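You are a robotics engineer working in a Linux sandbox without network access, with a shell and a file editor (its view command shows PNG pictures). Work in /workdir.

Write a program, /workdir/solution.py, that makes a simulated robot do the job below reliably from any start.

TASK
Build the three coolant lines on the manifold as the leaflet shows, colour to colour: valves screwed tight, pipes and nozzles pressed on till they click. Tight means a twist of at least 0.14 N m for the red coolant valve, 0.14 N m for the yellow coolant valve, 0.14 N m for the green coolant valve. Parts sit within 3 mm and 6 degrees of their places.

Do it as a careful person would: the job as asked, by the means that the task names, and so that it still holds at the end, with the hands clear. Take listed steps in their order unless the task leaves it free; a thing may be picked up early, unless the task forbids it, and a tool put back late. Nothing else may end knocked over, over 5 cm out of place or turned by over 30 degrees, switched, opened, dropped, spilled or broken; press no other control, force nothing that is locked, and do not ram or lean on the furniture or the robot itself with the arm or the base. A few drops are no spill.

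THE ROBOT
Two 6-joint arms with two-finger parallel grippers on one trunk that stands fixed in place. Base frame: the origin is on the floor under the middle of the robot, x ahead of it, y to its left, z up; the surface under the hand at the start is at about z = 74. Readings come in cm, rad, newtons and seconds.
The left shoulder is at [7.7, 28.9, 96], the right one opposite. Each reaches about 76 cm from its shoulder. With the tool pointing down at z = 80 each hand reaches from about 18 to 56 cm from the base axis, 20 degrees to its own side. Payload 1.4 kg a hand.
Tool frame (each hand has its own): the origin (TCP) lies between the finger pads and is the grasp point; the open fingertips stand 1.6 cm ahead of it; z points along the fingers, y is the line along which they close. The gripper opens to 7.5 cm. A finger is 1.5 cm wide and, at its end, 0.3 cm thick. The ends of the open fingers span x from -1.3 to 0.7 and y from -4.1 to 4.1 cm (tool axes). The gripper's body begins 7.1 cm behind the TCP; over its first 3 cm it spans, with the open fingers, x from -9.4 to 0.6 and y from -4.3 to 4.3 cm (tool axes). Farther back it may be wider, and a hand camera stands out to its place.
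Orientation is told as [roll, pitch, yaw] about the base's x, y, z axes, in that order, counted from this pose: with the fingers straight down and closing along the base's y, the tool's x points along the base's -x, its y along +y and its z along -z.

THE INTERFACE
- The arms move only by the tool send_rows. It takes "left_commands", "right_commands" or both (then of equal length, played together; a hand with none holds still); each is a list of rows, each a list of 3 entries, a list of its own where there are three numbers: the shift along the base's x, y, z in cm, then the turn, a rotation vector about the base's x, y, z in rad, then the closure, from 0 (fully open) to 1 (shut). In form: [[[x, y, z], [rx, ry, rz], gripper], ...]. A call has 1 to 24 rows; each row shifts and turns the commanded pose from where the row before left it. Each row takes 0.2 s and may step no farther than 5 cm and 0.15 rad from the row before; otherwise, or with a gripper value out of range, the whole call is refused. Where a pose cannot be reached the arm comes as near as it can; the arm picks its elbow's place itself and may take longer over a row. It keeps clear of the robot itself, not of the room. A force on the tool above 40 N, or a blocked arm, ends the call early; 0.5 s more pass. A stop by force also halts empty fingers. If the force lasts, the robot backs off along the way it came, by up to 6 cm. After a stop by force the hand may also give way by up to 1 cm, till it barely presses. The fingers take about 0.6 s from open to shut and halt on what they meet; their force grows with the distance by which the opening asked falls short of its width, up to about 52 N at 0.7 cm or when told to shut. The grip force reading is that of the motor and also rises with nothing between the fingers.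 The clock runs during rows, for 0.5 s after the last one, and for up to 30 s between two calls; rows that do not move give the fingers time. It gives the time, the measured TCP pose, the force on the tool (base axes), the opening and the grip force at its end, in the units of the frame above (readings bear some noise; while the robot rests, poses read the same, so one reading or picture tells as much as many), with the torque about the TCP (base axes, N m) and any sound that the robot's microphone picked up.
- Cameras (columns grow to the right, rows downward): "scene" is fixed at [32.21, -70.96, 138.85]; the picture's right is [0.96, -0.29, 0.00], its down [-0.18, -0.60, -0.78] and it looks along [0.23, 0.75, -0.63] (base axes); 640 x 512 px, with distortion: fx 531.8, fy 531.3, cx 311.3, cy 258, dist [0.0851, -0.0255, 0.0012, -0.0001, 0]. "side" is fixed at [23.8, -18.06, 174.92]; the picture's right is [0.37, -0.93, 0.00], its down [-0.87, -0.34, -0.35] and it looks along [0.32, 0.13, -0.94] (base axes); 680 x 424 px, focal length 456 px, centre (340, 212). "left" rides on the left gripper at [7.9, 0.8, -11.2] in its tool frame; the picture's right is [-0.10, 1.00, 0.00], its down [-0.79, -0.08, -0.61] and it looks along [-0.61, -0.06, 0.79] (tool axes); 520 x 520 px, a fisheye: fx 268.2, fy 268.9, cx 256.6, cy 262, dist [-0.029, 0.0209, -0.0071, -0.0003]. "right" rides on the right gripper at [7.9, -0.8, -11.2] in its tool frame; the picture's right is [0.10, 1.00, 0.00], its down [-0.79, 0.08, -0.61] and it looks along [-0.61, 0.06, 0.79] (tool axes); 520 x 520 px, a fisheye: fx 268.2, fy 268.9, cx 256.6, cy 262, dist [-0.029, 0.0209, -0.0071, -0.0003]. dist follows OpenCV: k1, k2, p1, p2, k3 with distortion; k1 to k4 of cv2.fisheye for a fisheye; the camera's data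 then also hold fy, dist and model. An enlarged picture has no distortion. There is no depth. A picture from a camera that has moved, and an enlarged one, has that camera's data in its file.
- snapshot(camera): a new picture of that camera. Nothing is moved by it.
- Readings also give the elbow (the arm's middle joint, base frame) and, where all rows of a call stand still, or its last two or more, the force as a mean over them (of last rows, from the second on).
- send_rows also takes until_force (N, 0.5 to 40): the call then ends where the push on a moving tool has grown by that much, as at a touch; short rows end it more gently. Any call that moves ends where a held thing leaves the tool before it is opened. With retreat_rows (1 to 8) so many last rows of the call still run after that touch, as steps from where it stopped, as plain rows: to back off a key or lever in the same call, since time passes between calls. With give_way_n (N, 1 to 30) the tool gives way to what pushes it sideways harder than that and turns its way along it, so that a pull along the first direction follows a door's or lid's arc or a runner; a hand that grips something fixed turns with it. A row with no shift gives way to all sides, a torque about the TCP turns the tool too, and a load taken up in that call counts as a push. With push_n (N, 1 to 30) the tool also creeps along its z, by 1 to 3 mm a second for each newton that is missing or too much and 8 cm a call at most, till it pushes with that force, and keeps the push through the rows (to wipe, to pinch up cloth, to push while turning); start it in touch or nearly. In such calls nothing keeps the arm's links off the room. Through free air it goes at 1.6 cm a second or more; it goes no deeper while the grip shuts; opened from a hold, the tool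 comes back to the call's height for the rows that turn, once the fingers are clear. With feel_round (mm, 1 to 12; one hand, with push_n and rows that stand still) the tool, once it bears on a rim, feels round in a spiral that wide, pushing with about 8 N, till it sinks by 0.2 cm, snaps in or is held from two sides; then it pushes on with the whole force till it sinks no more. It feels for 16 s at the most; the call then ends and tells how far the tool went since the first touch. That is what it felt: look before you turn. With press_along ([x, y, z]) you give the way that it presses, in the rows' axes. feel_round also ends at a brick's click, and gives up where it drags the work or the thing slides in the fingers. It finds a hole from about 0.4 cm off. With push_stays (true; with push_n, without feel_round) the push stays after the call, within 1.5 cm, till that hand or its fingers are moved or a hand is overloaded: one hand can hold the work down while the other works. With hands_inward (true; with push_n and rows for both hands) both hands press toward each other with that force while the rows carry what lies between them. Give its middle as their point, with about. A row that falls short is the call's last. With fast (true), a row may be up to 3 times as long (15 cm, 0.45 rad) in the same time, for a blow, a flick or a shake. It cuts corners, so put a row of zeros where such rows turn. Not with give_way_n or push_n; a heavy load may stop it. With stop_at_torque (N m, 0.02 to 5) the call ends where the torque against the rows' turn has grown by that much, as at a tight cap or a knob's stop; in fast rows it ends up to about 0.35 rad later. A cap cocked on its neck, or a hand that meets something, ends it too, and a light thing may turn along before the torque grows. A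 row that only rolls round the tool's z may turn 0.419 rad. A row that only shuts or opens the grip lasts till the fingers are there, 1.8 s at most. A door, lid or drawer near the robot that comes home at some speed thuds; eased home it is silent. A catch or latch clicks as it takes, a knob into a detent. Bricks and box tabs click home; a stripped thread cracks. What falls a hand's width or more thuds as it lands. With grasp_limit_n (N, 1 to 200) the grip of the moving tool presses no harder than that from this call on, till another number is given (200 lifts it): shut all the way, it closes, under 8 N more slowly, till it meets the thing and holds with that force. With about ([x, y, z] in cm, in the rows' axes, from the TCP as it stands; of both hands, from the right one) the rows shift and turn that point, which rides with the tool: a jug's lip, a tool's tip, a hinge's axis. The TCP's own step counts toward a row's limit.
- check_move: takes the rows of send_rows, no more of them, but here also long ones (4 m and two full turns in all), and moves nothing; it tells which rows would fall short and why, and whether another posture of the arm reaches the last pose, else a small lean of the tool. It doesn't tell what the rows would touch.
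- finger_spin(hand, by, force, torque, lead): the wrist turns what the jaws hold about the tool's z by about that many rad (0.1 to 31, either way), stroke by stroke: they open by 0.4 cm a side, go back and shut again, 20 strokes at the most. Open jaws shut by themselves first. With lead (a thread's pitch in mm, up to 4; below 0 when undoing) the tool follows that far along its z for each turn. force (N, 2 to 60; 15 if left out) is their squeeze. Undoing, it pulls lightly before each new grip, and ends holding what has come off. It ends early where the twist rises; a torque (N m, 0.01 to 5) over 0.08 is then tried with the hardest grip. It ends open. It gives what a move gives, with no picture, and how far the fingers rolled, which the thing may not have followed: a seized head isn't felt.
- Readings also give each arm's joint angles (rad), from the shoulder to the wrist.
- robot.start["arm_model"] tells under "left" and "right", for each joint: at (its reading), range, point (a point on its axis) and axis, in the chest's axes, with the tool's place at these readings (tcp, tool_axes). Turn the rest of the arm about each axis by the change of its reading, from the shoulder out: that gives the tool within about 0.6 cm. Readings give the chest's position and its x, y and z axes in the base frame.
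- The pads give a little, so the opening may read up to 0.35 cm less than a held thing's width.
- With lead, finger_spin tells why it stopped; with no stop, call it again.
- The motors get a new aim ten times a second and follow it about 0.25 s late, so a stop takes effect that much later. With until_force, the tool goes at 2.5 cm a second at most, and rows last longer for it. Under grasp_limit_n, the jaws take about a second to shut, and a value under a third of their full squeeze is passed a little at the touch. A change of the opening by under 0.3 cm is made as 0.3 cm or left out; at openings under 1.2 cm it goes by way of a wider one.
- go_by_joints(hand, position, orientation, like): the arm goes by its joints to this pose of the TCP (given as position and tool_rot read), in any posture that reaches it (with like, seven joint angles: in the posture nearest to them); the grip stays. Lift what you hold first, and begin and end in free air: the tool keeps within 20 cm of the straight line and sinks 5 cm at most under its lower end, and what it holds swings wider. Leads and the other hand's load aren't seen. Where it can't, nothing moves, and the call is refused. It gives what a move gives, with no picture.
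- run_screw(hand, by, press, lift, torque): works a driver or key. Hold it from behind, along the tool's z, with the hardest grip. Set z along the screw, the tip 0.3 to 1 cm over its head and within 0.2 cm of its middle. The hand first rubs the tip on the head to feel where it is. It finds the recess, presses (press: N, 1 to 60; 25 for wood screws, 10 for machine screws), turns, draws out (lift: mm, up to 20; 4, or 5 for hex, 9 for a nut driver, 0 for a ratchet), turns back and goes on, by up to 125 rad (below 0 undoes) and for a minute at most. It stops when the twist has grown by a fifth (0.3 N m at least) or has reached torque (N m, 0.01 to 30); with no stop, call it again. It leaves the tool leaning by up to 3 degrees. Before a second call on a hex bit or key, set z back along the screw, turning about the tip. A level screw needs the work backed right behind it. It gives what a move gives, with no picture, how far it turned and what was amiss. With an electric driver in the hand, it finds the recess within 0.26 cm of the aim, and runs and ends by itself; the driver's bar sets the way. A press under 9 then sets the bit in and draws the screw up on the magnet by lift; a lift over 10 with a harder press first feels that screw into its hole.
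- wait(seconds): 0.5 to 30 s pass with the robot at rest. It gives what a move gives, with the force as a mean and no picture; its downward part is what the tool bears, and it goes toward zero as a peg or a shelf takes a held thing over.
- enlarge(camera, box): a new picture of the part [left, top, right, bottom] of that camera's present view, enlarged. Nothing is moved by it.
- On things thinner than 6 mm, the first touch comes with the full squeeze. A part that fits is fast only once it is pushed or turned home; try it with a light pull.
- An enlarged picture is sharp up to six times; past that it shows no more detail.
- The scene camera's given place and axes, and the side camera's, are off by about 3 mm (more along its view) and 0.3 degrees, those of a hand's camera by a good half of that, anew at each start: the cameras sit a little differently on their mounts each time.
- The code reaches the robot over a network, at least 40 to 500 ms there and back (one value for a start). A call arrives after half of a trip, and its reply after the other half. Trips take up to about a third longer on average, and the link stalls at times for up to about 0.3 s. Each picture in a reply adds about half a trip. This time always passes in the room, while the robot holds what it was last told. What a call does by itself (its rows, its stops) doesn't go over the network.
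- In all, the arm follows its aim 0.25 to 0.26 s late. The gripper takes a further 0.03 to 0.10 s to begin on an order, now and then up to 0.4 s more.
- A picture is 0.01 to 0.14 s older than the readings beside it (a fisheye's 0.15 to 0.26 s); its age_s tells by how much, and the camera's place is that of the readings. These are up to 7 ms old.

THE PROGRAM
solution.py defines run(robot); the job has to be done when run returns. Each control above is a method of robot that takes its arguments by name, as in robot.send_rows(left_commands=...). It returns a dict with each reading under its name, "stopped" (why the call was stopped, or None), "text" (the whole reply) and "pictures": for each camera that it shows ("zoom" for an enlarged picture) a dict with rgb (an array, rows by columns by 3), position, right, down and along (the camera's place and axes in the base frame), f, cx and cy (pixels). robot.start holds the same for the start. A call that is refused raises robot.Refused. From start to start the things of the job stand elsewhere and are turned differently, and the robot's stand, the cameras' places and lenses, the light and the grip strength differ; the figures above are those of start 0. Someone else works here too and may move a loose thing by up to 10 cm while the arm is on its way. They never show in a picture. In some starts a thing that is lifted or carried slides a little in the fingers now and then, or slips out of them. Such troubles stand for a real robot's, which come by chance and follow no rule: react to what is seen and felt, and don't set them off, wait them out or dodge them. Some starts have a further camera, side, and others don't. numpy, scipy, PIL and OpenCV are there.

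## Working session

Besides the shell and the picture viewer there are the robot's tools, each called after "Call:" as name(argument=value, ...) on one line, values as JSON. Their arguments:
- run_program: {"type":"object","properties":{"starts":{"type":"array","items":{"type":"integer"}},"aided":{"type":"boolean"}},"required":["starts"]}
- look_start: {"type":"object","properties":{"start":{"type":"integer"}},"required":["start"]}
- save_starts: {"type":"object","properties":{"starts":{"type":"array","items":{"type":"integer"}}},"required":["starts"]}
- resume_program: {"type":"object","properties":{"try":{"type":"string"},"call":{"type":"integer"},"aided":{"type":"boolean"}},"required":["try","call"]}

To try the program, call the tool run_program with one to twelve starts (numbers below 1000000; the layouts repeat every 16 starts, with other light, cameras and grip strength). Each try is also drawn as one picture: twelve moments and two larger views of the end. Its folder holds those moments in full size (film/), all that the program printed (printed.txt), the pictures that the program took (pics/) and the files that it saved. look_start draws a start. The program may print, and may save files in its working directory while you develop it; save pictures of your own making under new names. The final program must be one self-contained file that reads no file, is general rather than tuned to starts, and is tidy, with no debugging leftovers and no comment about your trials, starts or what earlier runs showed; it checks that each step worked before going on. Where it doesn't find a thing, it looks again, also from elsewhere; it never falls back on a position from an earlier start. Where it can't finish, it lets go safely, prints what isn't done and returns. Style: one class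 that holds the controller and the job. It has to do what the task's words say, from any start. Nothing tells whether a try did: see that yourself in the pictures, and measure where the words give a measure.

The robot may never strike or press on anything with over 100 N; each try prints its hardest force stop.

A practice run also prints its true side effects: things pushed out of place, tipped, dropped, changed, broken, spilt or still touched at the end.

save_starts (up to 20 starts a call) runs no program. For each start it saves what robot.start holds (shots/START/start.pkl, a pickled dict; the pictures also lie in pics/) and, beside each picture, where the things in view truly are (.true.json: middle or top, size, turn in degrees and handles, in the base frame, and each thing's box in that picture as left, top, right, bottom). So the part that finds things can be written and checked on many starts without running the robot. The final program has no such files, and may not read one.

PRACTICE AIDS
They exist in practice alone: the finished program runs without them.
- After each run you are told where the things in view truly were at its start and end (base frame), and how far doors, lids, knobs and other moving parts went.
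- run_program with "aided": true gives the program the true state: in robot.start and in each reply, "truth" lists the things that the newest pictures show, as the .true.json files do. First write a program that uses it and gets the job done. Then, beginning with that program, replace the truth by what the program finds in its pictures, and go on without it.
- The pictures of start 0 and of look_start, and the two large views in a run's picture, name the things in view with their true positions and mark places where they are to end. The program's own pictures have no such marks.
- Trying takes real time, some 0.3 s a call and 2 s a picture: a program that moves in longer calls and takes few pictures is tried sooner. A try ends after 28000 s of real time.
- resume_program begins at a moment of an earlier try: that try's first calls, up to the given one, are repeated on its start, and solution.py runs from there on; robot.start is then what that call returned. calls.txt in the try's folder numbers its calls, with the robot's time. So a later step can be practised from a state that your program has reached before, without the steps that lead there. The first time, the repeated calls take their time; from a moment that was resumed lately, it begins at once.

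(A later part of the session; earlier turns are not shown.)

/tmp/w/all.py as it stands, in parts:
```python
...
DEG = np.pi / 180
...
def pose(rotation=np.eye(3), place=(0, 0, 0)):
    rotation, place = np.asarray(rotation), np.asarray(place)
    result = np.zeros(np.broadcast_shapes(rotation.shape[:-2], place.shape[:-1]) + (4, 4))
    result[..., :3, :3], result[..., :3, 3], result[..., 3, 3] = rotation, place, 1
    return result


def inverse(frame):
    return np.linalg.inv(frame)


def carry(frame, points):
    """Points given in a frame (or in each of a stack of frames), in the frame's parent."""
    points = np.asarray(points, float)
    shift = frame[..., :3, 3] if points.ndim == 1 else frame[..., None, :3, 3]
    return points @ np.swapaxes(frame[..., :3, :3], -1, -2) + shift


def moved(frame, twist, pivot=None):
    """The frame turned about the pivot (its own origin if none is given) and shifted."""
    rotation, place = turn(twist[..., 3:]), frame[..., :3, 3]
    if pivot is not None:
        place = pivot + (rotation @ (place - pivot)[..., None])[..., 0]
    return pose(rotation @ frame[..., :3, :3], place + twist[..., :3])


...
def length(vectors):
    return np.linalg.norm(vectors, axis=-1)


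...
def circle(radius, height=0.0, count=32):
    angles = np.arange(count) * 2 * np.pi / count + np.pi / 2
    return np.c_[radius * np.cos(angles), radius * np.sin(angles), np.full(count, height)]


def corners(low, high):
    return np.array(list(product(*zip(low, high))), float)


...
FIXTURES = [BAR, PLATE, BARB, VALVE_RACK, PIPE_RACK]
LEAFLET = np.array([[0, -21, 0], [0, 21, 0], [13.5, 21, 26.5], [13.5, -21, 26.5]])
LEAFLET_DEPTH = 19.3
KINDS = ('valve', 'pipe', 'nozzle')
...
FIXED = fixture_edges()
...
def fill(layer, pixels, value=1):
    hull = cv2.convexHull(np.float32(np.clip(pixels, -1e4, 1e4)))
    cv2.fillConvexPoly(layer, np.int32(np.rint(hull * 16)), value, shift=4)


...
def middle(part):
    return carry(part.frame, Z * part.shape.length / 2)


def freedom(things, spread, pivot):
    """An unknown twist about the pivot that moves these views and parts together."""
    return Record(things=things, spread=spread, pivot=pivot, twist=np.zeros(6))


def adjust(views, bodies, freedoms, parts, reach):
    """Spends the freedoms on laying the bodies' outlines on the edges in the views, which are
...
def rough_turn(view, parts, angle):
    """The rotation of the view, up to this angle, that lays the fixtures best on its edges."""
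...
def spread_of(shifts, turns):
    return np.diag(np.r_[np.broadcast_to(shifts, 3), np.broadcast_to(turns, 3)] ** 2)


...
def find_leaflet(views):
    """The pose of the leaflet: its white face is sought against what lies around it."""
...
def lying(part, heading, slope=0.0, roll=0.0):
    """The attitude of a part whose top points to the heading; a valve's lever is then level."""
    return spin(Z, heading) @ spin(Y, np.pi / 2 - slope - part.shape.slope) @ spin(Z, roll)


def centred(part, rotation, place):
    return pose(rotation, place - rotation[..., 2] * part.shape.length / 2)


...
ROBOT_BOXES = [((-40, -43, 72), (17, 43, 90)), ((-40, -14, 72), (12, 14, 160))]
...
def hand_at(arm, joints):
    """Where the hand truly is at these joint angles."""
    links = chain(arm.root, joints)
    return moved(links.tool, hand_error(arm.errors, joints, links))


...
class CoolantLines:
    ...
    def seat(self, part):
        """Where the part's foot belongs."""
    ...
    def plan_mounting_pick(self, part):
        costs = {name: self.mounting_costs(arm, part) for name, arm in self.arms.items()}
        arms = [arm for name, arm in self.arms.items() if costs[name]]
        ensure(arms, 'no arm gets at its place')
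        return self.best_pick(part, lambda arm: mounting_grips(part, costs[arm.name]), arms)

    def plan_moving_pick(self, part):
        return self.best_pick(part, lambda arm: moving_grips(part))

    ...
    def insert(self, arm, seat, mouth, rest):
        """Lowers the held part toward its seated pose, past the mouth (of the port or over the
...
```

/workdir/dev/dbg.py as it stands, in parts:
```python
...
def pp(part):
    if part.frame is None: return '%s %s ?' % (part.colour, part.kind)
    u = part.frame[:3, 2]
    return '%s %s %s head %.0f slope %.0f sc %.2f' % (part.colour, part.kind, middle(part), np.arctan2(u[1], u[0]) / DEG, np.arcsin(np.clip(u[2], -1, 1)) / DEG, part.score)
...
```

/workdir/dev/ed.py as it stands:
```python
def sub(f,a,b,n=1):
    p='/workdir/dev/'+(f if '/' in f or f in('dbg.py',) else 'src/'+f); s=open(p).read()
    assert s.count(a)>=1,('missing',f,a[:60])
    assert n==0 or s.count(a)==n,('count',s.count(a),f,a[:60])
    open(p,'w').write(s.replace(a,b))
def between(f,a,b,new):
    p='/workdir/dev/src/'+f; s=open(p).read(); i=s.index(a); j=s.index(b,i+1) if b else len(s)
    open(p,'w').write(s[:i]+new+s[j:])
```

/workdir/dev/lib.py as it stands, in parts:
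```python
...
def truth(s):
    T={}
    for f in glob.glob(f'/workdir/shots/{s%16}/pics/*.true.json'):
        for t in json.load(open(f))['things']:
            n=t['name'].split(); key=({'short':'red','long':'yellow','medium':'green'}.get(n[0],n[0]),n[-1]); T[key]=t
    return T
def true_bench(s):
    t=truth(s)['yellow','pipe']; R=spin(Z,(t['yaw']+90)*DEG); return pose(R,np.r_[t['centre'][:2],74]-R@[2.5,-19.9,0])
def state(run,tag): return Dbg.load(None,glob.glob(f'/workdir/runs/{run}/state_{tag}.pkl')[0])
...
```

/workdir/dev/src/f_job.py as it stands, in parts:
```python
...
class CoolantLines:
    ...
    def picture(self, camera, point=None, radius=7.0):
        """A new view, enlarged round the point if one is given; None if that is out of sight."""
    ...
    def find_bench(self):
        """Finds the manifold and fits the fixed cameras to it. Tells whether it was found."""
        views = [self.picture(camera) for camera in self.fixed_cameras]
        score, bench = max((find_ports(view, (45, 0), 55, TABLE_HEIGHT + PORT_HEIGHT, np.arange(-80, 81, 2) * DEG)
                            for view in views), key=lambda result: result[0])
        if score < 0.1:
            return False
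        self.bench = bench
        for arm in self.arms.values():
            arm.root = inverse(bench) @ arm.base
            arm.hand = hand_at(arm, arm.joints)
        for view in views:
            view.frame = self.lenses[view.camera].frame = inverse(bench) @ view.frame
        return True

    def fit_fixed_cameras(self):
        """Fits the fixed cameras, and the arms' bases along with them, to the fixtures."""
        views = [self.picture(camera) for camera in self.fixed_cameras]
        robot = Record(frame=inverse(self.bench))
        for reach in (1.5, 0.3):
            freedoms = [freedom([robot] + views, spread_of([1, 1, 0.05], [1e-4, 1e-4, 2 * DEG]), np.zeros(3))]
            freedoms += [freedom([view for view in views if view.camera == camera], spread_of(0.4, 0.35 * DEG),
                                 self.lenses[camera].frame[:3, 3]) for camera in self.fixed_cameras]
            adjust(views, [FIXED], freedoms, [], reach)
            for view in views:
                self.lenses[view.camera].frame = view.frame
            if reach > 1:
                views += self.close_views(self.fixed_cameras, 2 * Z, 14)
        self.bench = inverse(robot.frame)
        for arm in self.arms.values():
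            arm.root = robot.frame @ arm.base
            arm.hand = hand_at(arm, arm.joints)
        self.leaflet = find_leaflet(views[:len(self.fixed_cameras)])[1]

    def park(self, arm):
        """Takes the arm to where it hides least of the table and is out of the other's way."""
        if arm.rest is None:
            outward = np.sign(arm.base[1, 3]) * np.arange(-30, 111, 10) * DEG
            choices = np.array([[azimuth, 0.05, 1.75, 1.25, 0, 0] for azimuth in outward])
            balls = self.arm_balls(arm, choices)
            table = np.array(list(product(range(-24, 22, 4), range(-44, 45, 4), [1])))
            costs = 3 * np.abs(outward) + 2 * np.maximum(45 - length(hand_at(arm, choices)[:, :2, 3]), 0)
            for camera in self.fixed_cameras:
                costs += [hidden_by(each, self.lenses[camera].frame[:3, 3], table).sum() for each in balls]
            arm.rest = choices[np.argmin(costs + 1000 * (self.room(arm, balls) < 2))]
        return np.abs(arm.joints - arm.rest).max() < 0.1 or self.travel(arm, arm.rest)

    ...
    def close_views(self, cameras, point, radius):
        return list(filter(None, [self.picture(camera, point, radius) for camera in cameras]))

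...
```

View /workdir/dev/a.png

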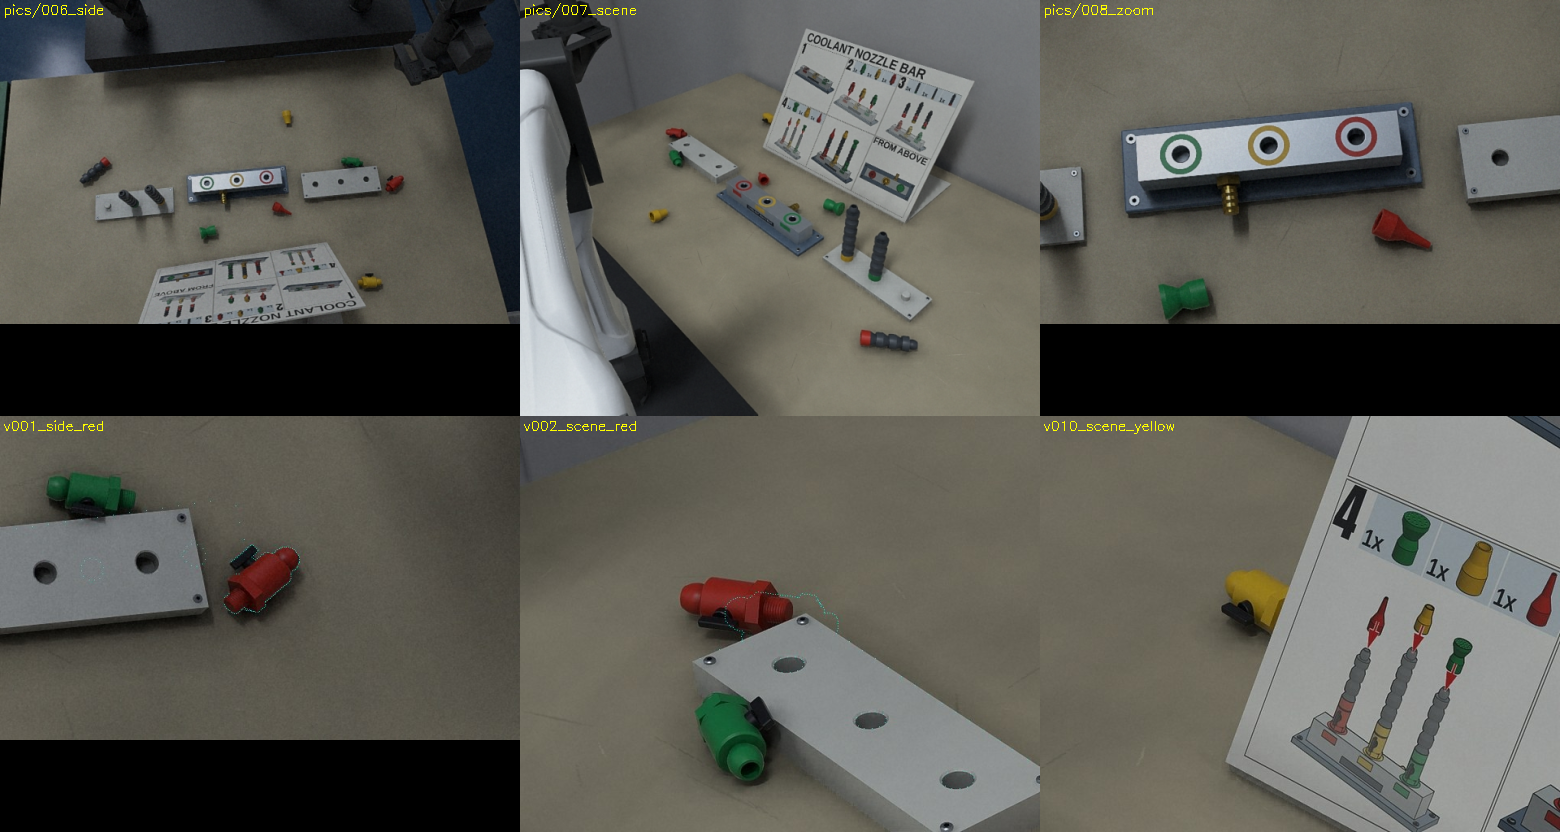

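```bash
cd /workdir/dev; cat > /tmp/e.py <<'E'
import sys; sys.path.insert(0,'/workdir/dev')
from ed import *
between('f_job.py',"    def fit_fixed_cameras(self):","    def park(",'''    def fit_fixed_cameras(self):
        """Fits the fixed cameras, and the arms' bases along with them, to the fixtures."""
        views = [self.picture(camera) for camera in self.fixed_cameras]
        robot = Record(frame=inverse(self.bench))
        whole = freedom([robot] + views, spread_of([1, 1, 0.05], [1e-4, 1e-4, 2 * DEG]), np.zeros(3))
        mounts = [freedom([view], spread_of(0.4, 0.35 * DEG), view.frame[:3, 3]) for view in views]
        for view, mount in zip(views, mounts):
            mount.twist[3:] = rough_turn(view, [], 2.5 * DEG)
            view.frame = moved(view.frame, mount.twist)
        adjust(views, [FIXED], [whole] + mounts, [], 0.7)
        for view, mount in zip(views[:], mounts):
            self.lenses[view.camera].frame = view.frame
            close = self.close_views([view.camera], 2 * Z, 14)
            for things in (views, whole.things, mount.things):
                things += close
        adjust(views, [FIXED], [whole] + mounts, [], 0.3)
        for view in views:
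            self.lenses[view.camera].frame = view.frame
        self.place_robot(robot.frame)
        self.leaflet = find_leaflet(views[:len(mounts)])[1]

    def place_robot(self, frame):
        self.bench = inverse(frame)
        for arm in self.arms.values():
            arm.root = frame @ arm.base
            arm.hand = hand_at(arm, arm.joints)

''')
sub('f_job.py',"""        self.bench = bench
        for arm in self.arms.values():
            arm.root = inverse(bench) @ arm.base
            arm.hand = hand_at(arm, arm.joints)
        for view in views:
""","""        self.place_robot(inverse(bench))
        for view in views:
""")
E
python3 /tmp/e.py; cat > t10.py <<'E'
from lib import *
runs={s:f'023_start{s}' for s in range(8)}; runs.update({s:f'024_start{s}' for s in (3,4,8,9,10,11,12,13,14,15)})
for s in map(int,sys.argv[1:]):
    job=state(runs[s],'survey'); print('start',s); T=truth(s); B=inverse(true_bench(s))
    for p in job.parts:
        if p.frame is None:
            t=T[p.colour,p.kind]; p.frame=centred(p,lying(p,(t['yaw']+90)*DEG),carry(B,t['centre']))
    for kind in KINDS:
        for p in sorted([p for p in job.parts if p.kind==kind],key=lambda p:job.seat(p)[2]+p.shape.length):
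            t=time.time(); plan=job.plan_mounting_pick(p); mv=None
            if not plan or plan.cost>3: mv=job.plan_moving_pick(p)
            f=lambda q:q and '%s %.1f'%(q.arm.name[0],q.cost)
            if not plan or plan.cost>3: print('  ',pp(p)[:-8],'r=%.0f'%min(length((middle(p)-a.root[:3,3])[:2]) for a in job.arms.values()),'|',f(plan),'|',f(mv), '%.1fs'%(time.time()-t), 'XXXXXX' if not(plan or mv) else '')
            p.frame=pose(place=job.seat(p)); p.mounted=True
E
(python3 t10.py 0 1 2 3 4 5 6 7 > /tmp/o1.txt 2>&1 &) ; python3 t10.py 8 9 10 11 12 13 14 15 > /tmp/o2.txt 2>&1; sleep 15; cat /tmp/o1.txt /tmp/o2.txt
```

```text
start 0
   red valve [22.13 33.04  1.39] head 37 slope 1 r=67 | None | l 5.3 0.5s 
   yellow valve [ 5.31 44.63  1.28] head -78 slope -1 r=51 | l 3.9 | l 1.1 0.9s 
   green valve [-0.33 14.54  1.46] head -172 slope 0 r=50 | None | l 3.3 0.8s 
   red nozzle [ 7.11 12.34  1.14] head 101 slope -14 r=58 | None | l 1.5 0.8s 
start 1
   red valve [18.27 27.21  1.24] head 134 slope -0 r=63 | None | l 2.1 0.4s 
   yellow valve [10.82 -6.17  1.21] head 90 slope 0 r=57 | None | r 3.8 0.7s 
   red nozzle [-1.94 33.75  0.84] head 78 slope -13 r=42 | None | None 0.8s XXXXXX
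   green nozzle [8.41 7.42 1.38] head 99 slope 5 r=60 | None | l 1.9 0.7s 
   yellow nozzle [ 5.84 37.83  1.11] head -43 slope -10 r=50 | None | l 3.8 0.4s 
start 2
   red valve [-3.76 20.27  1.21] head 51 slope 0 r=43 | l 5.1 | l 1.4 1.6s 
   yellow valve [ 3.15 13.61  1.67] head 79 slope -15 r=52 | None | l 1.8 1.5s 
   red pipe [  8.42 -14.21   1.25] head -161 slope -0 r=52 | None | r 1.3 0.7s 
   red nozzle [ 7.48 -7.18  1.56] head -58 slope -14 r=53 | r 3.2 | r 2.8 0.7s 
   green nozzle [11.19 30.    1.37] head 0 slope 6 r=55 | None | l 1.4 0.4s 
start 3
   red valve [ 0.82 14.64  1.24] head 176 slope 1 r=39 | None | r 3.5 1.3s 
   yellow valve [ 7.58 26.98  1.61] head -86 slope -0 r=53 | None | r 3.5 0.5s 
   green valve [28.38 28.08  1.56] head -131 slope 1 r=68 | None | r 9.5 0.3s 
   red nozzle [-17.93  38.53   1.03] head -140 slope -14 r=50 | None | l 1.3 0.5s 
   green nozzle [10.27 -7.75  1.38] head 137 slope 4 r=36 | r 4.8 | r 1.0 1.0s 
start 4
   red valve [21.59 25.51  1.21] head -73 slope 1 r=68 | None | None 0.5s XXXXXX
   yellow valve [ -5.94 -12.77   1.25] head 74 slope 2 r=39 | None | r 1.3 1.8s 
   green valve [ 4.54 44.44  1.17] head -59 slope 1 r=49 | None | l 1.3 1.2s 
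   red pipe [ -5.1  -46.19   1.55] head 107 slope -1 r=49 | None | r 0.9 0.6s 
   red nozzle [13.99  5.68  1.09] head 95 slope -14 r=63 | None | r 5.3 0.3s 
   green nozzle [-6.17  0.84  1.38] head -119 slope 6 r=42 | l 3.6 | r 2.1 0.6s 
   yellow nozzle [5.65 1.5  1.19] head 177 slope -11 r=53 | None | None 0.5s XXXXXX
start 5
   green valve [-3.68 29.06  1.21] head -37 slope 0 r=41 | None | l 1.5 0.8s 
   red pipe [ 11.67 -23.96   1.25] head -148 slope -0 r=56 | None | r 1.7 0.7s 
   red nozzle [13.8  -1.8   1.47] head 99 slope -26 r=61 | None | r 2.8 0.3s 
   green nozzle [11.31 27.09  1.38] head 19 slope 5 r=56 | None | l 1.6 0.4s 
   yellow nozzle [ 6.3  -1.24  1.09] head -19 slope -11 r=54 | None | None 0.5s XXXXXX
start 6
   red valve [14.57 36.98  1.32] head 141 slope -1 r=61 | None | l 2.1 0.5s 
   yellow valve [-6.54  6.76  1.1 ] head -100 slope -2 r=43 | r 6.0 | r 3.0 2.0s 
   red pipe [  8.91 -12.81   1.47] head -55 slope 0 r=54 | r 3.4 | r 1.4 1.1s 
   red nozzle [ 7.2  -7.03  1.22] head -6 slope -13 r=52 | None | r 4.2 0.3s 
   yellow nozzle [ 7.52 -1.67  1.23] head -132 slope -14 r=54 | None | None 0.5s XXXXXX
start 7
   red valve [ 5.06 14.98  1.19] head 164 slope 0 r=55 | None | l 2.3 0.8s 
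   yellow valve [28.89 31.15  1.35] head -103 slope 1 r=74 | None | None 0.4s XXXXXX
   green valve [18.8  25.52  1.32] head 150 slope -1 r=65 | None | l 1.9 0.4s 
   red pipe [ -2.71 -23.61   1.56] head -165 slope -10 r=42 | None | r 1.6 0.9s 
   green nozzle [ 8.37 32.38  1.54] head 52 slope 4 r=53 | None | l 1.5 0.6s 
   yellow nozzle [17.91 33.69  1.2 ] head -75 slope -14 r=63 | None | l 4.3 0.2s 
start 8
   green valve [25.5  24.01  1.3 ] head -102 slope 1 r=71 | None | None 0.5s XXXXXX
   red nozzle [-4.33 14.7   1.03] head -72 slope -0 r=46 | None | l 1.8 1.3s 
   green nozzle [10.57 22.37  1.53] head 115 slope 5 r=57 | None | l 1.6 0.4s 
   yellow nozzle [7.01 1.28 1.15] head 23 slope -10 r=57 | None | None 0.5s XXXXXX
start 9
   red valve [-1.66 14.71  1.38] head 4 slope -4 r=48 | None | l 2.8 1.0s 
   yellow valve [-5.63 -2.77  1.49] head -83 slope 1 r=43 | r 6.2 | r 3.2 2.1s 
   red pipe [  6.17 -30.97   1.68] head 4 slope -15 r=51 | None | r 2.3 0.5s 
   red nozzle [9.65 6.71 0.88] head -120 slope -14 r=61 | None | None 0.5s XXXXXX
   green nozzle [28.48 26.67  1.34] head -113 slope 6 r=73 | None | None 0.2s XXXXXX
   yellow nozzle [19.79 20.83  1.28] head 118 slope -10 r=66 | None | l 3.6 0.3s 
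start 10
   yellow valve [13.8  -8.82  1.5 ] head 71 slope -0 r=60 | None | r 2.4 0.7s 
   green valve [-4.33 23.73  1.39] head 32 slope 0 r=43 | l 3.8 | l 1.2 1.3s 
   red nozzle [-2.   30.4   0.82] head -78 slope -14 r=44 | None | None 1.0s XXXXXX
   green nozzle [ 7.3  -0.65  1.44] head 65 slope 4 r=56 | None | r 1.8 0.5s 
   yellow nozzle [11.5   5.98  1.29] head 101 slope -10 r=63 | None | l 5.0 0.4s 
start 11
   red valve [21.4  33.26  1.34] head -178 slope -0 r=66 | None | l 2.3 0.4s 
   yellow valve [11.65  3.34  1.34] head 30 slope 0 r=63 | None | l 3.9 0.7s 
   red pipe [ 18.35 -31.51   1.65] head 76 slope -2 r=63 | None | r 2.9 0.6s 
   red nozzle [-6.89  6.76  1.11] head 43 slope -13 r=45 | l 4.8 | l 1.2 1.1s 
   yellow nozzle [12.85 38.41  1.35] head -139 slope -12 r=58 | None | l 1.4 0.3s 
start 12
   red valve [-2.49 22.83  1.17] head 67 slope -0 r=44 | None | l 4.0 1.6s 
   yellow valve [26.06 20.98  1.49] head -10 slope 0 r=72 | None | None 0.3s XXXXXX
   green valve [12.59  9.44  1.43] head 42 slope 0 r=64 | None | l 3.8 0.6s 
   red pipe [-11.76 -27.95   1.48] head 160 slope -0 r=33 | None | r 1.0 0.9s 
   red nozzle [ 8.77 43.45  1.06] head -19 slope -14 r=53 | None | l 1.8 0.3s 
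   green nozzle [ 9.16 -7.86  1.37] head -166 slope 5 r=55 | None | r 2.0 0.3s 
start 13
   yellow valve [27.4 29.3  1.2] head -94 slope 0 r=71 | None | None 0.4s XXXXXX
   green valve [-2.62 30.53  1.3 ] head -106 slope -5 r=41 | None | r 4.7 1.6s 
   red nozzle [ 8.15 10.76  0.84] head 61 slope -13 r=57 | None | None 0.4s XXXXXX
start 14
   red valve [14.17 42.48  1.42] head 142 slope -1 r=61 | None | l 2.0 0.5s 
   yellow valve [18.71 30.15  1.36] head -111 slope 0 r=63 | None | l 3.8 0.5s 
   green valve [ 0.7  38.32  1.44] head 172 slope -3 r=47 | None | l 3.5 0.5s 
   green nozzle [ 7.43 16.4   1.39] head 54 slope 5 r=53 | None | l 3.8 0.8s 
   yellow nozzle [18.08 22.42  1.27] head -38 slope -11 r=63 | None | l 2.2 0.3s 
start 15
   red valve [ 8.75 -0.86  1.25] head 119 slope 1 r=58 | None | l 2.5 0.8s 
   yellow valve [-3.54 24.47  1.3 ] head -109 slope 1 r=43 | None | l 2.7 1.5s 
   green valve [ 8.63 31.78  1.3 ] head 76 slope 0 r=54 | None | l 3.7 0.9s 
   red pipe [  9.19 -20.6    1.46] head -94 slope -0 r=54 | None | r 2.4 1.0s 
   red nozzle [ 7.26 20.65  0.87] head -102 slope -14 r=55 | None | None 0.4s XXXXXX
   green nozzle [  6.84 -11.52   1.43] head -58 slope 3 r=53 | r 6.2 | r 3.7 0.9s 
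```

```bash
cd /workdir/dev; cat > t13.py <<'E'
from lib import *
runs={s:f'023_start{s}' for s in range(8)}; runs.update({s:f'024_start{s}' for s in (3,4,8,9,10,11,12,13,14,15)})
def layout(s):
    job=state(runs[s],'survey'); T=truth(s); B=inverse(true_bench(s))
    for p in job.parts:
        if p.frame is None:
            t=T[p.colour,p.kind]; p.frame=centred(p,lying(p,(t['yaw']+90)*DEG),carry(B,t['centre']))
    return job
if __name__=='__main__':
  for s in map(int,sys.argv[1:]):
    job=layout(s)
    for p in job.parts:
        plan=job.plan_mounting_pick(p); mv=None
        if not plan or plan.cost>3: mv=job.plan_moving_pick(p)
        f=lambda q:q and '%s %.1f'%(q.arm.name[0],q.cost)
        if (not plan or plan.cost>3) and (not mv or mv.cost>3.2): print(s,pp(p)[:-8],'r=%.0f'%min(length((middle(p)-a.root[:3,3])[:2]) for a in job.arms.values()),'|',f(plan),'|',f(mv), 'XXXXXX' if not(plan or mv) else '')
E
(python3 t13.py 0 1 2 3 4 5 6 7 > /tmp/o1.txt 2>&1 &) ; python3 t13.py 8 9 10 11 12 13 14 15 > /tmp/o2.txt 2>&1; sleep 15; cat /tmp/o1.txt /tmp/o2.txt; cat > t14.py <<'E'
from t13 import *
W=390; ims=[]
for s in range(16):
    job=layout(s); k=3.9
    im=np.full((270,W,3),200,np.uint8)
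    P=lambda p: np.stack([W/2-p[...,1]*k,150-p[...,0]*k],-1)
    for lo,hi in FIXTURES[::-1]: fill(im,P(corners(lo,hi)),(150,130,120) if hi[2]>3 else (170,170,170))
    fill(im,P(carry(job.leaflet,corners(LEAFLET[0],[LEAFLET_DEPTH,21,0]))),(240,240,240))
    for lo,hi in ROBOT_BOXES: fill(im,P(carry(inverse(job.bench),corners(lo,hi))),(90,90,90))
    for a in job.arms.values():
        for r in (50,70): cv2.circle(im,tuple(int(v) for v in P(a.root[:3,3])),int(r*k),(120,120,120),1)
    for p in job.parts:
        for paint,v in p.shape.solids: fill(im,P(carry(p.frame,v)),{'red':(0,0,220),'yellow':(0,200,230),'green':(0,150,0)}[p.colour] if paint=='own' else (50,50,50))
    cv2.putText(im,str(s),(3,16),0,.6,(0,0,0),2); ims.append(cv2.copyMakeBorder(im,1,1,1,1,0))
cv2.imwrite('/workdir/dev/a.png',np.vstack([np.hstack(ims[i:i+4]) for i in range(0,16,4)]))
E
python3 t14.py
```

```text
0 red valve [22.13 33.04  1.39] head 37 slope 1 r=67 | None | l 5.3 
0 green valve [-0.33 14.54  1.46] head -172 slope 0 r=50 | None | l 3.3 
1 yellow valve [10.82 -6.17  1.21] head 90 slope 0 r=57 | None | r 3.8 
1 red nozzle [-1.94 33.75  0.84] head 78 slope -13 r=42 | None | None XXXXXX
1 yellow nozzle [ 5.84 37.83  1.11] head -43 slope -10 r=50 | None | l 3.8 
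3 red valve [ 0.82 14.64  1.24] head 176 slope 1 r=39 | None | r 3.5 
3 yellow valve [ 7.58 26.98  1.61] head -86 slope -0 r=53 | None | r 3.5 
3 green valve [28.38 28.08  1.56] head -131 slope 1 r=68 | None | r 9.5 
4 red valve [21.59 25.51  1.21] head -73 slope 1 r=68 | None | None XXXXXX
4 red nozzle [13.99  5.68  1.09] head 95 slope -14 r=63 | None | r 4.2 
5 yellow nozzle [ 6.3  -1.24  1.09] head -19 slope -11 r=54 | None | r 6.0 
6 red nozzle [ 7.2  -7.03  1.22] head -6 slope -13 r=52 | None | r 3.9 
7 yellow valve [28.89 31.15  1.35] head -103 slope 1 r=74 | None | None XXXXXX
7 yellow nozzle [17.91 33.69  1.2 ] head -75 slope -14 r=63 | None | l 4.3 
8 green valve [25.5  24.01  1.3 ] head -102 slope 1 r=71 | None | None XXXXXX
9 yellow valve [-5.63 -2.77  1.49] head -83 slope 1 r=43 | r 6.2 | r 3.2 
9 red nozzle [9.65 6.71 0.88] head -120 slope -14 r=61 | None | r 3.4 
9 yellow nozzle [19.79 20.83  1.28] head 118 slope -10 r=66 | None | l 3.6 
9 green nozzle [28.48 26.67  1.34] head -113 slope 6 r=73 | None | None XXXXXX
10 red nozzle [-2.   30.4   0.82] head -78 slope -14 r=44 | None | None XXXXXX
10 yellow nozzle [11.5   5.98  1.29] head 101 slope -10 r=63 | None | r 4.6 
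11 yellow valve [11.65  3.34  1.34] head 30 slope 0 r=63 | None | l 3.9 
12 red valve [-2.49 22.83  1.17] head 67 slope -0 r=44 | None | l 4.0 
12 yellow valve [26.06 20.98  1.49] head -10 slope 0 r=72 | None | None XXXXXX
12 green valve [12.59  9.44  1.43] head 42 slope 0 r=64 | None | l 3.8 
13 yellow valve [27.4 29.3  1.2] head -94 slope 0 r=71 | None | None XXXXXX
13 green valve [-2.62 30.53  1.3 ] head -106 slope -5 r=41 | None | r 4.7 
14 yellow valve [18.71 30.15  1.36] head -111 slope 0 r=63 | None | l 3.8 
14 green valve [ 0.7  38.32  1.44] head 172 slope -3 r=47 | None | l 3.5 
14 green nozzle [ 7.43 16.4   1.39] head 54 slope 5 r=53 | None | l 3.8 
15 green valve [ 8.63 31.78  1.3 ] head 76 slope 0 r=54 | None | l 3.7 
15 red nozzle [ 7.26 20.65  0.87] head -102 slope -14 r=55 | None | None XXXXXX
```

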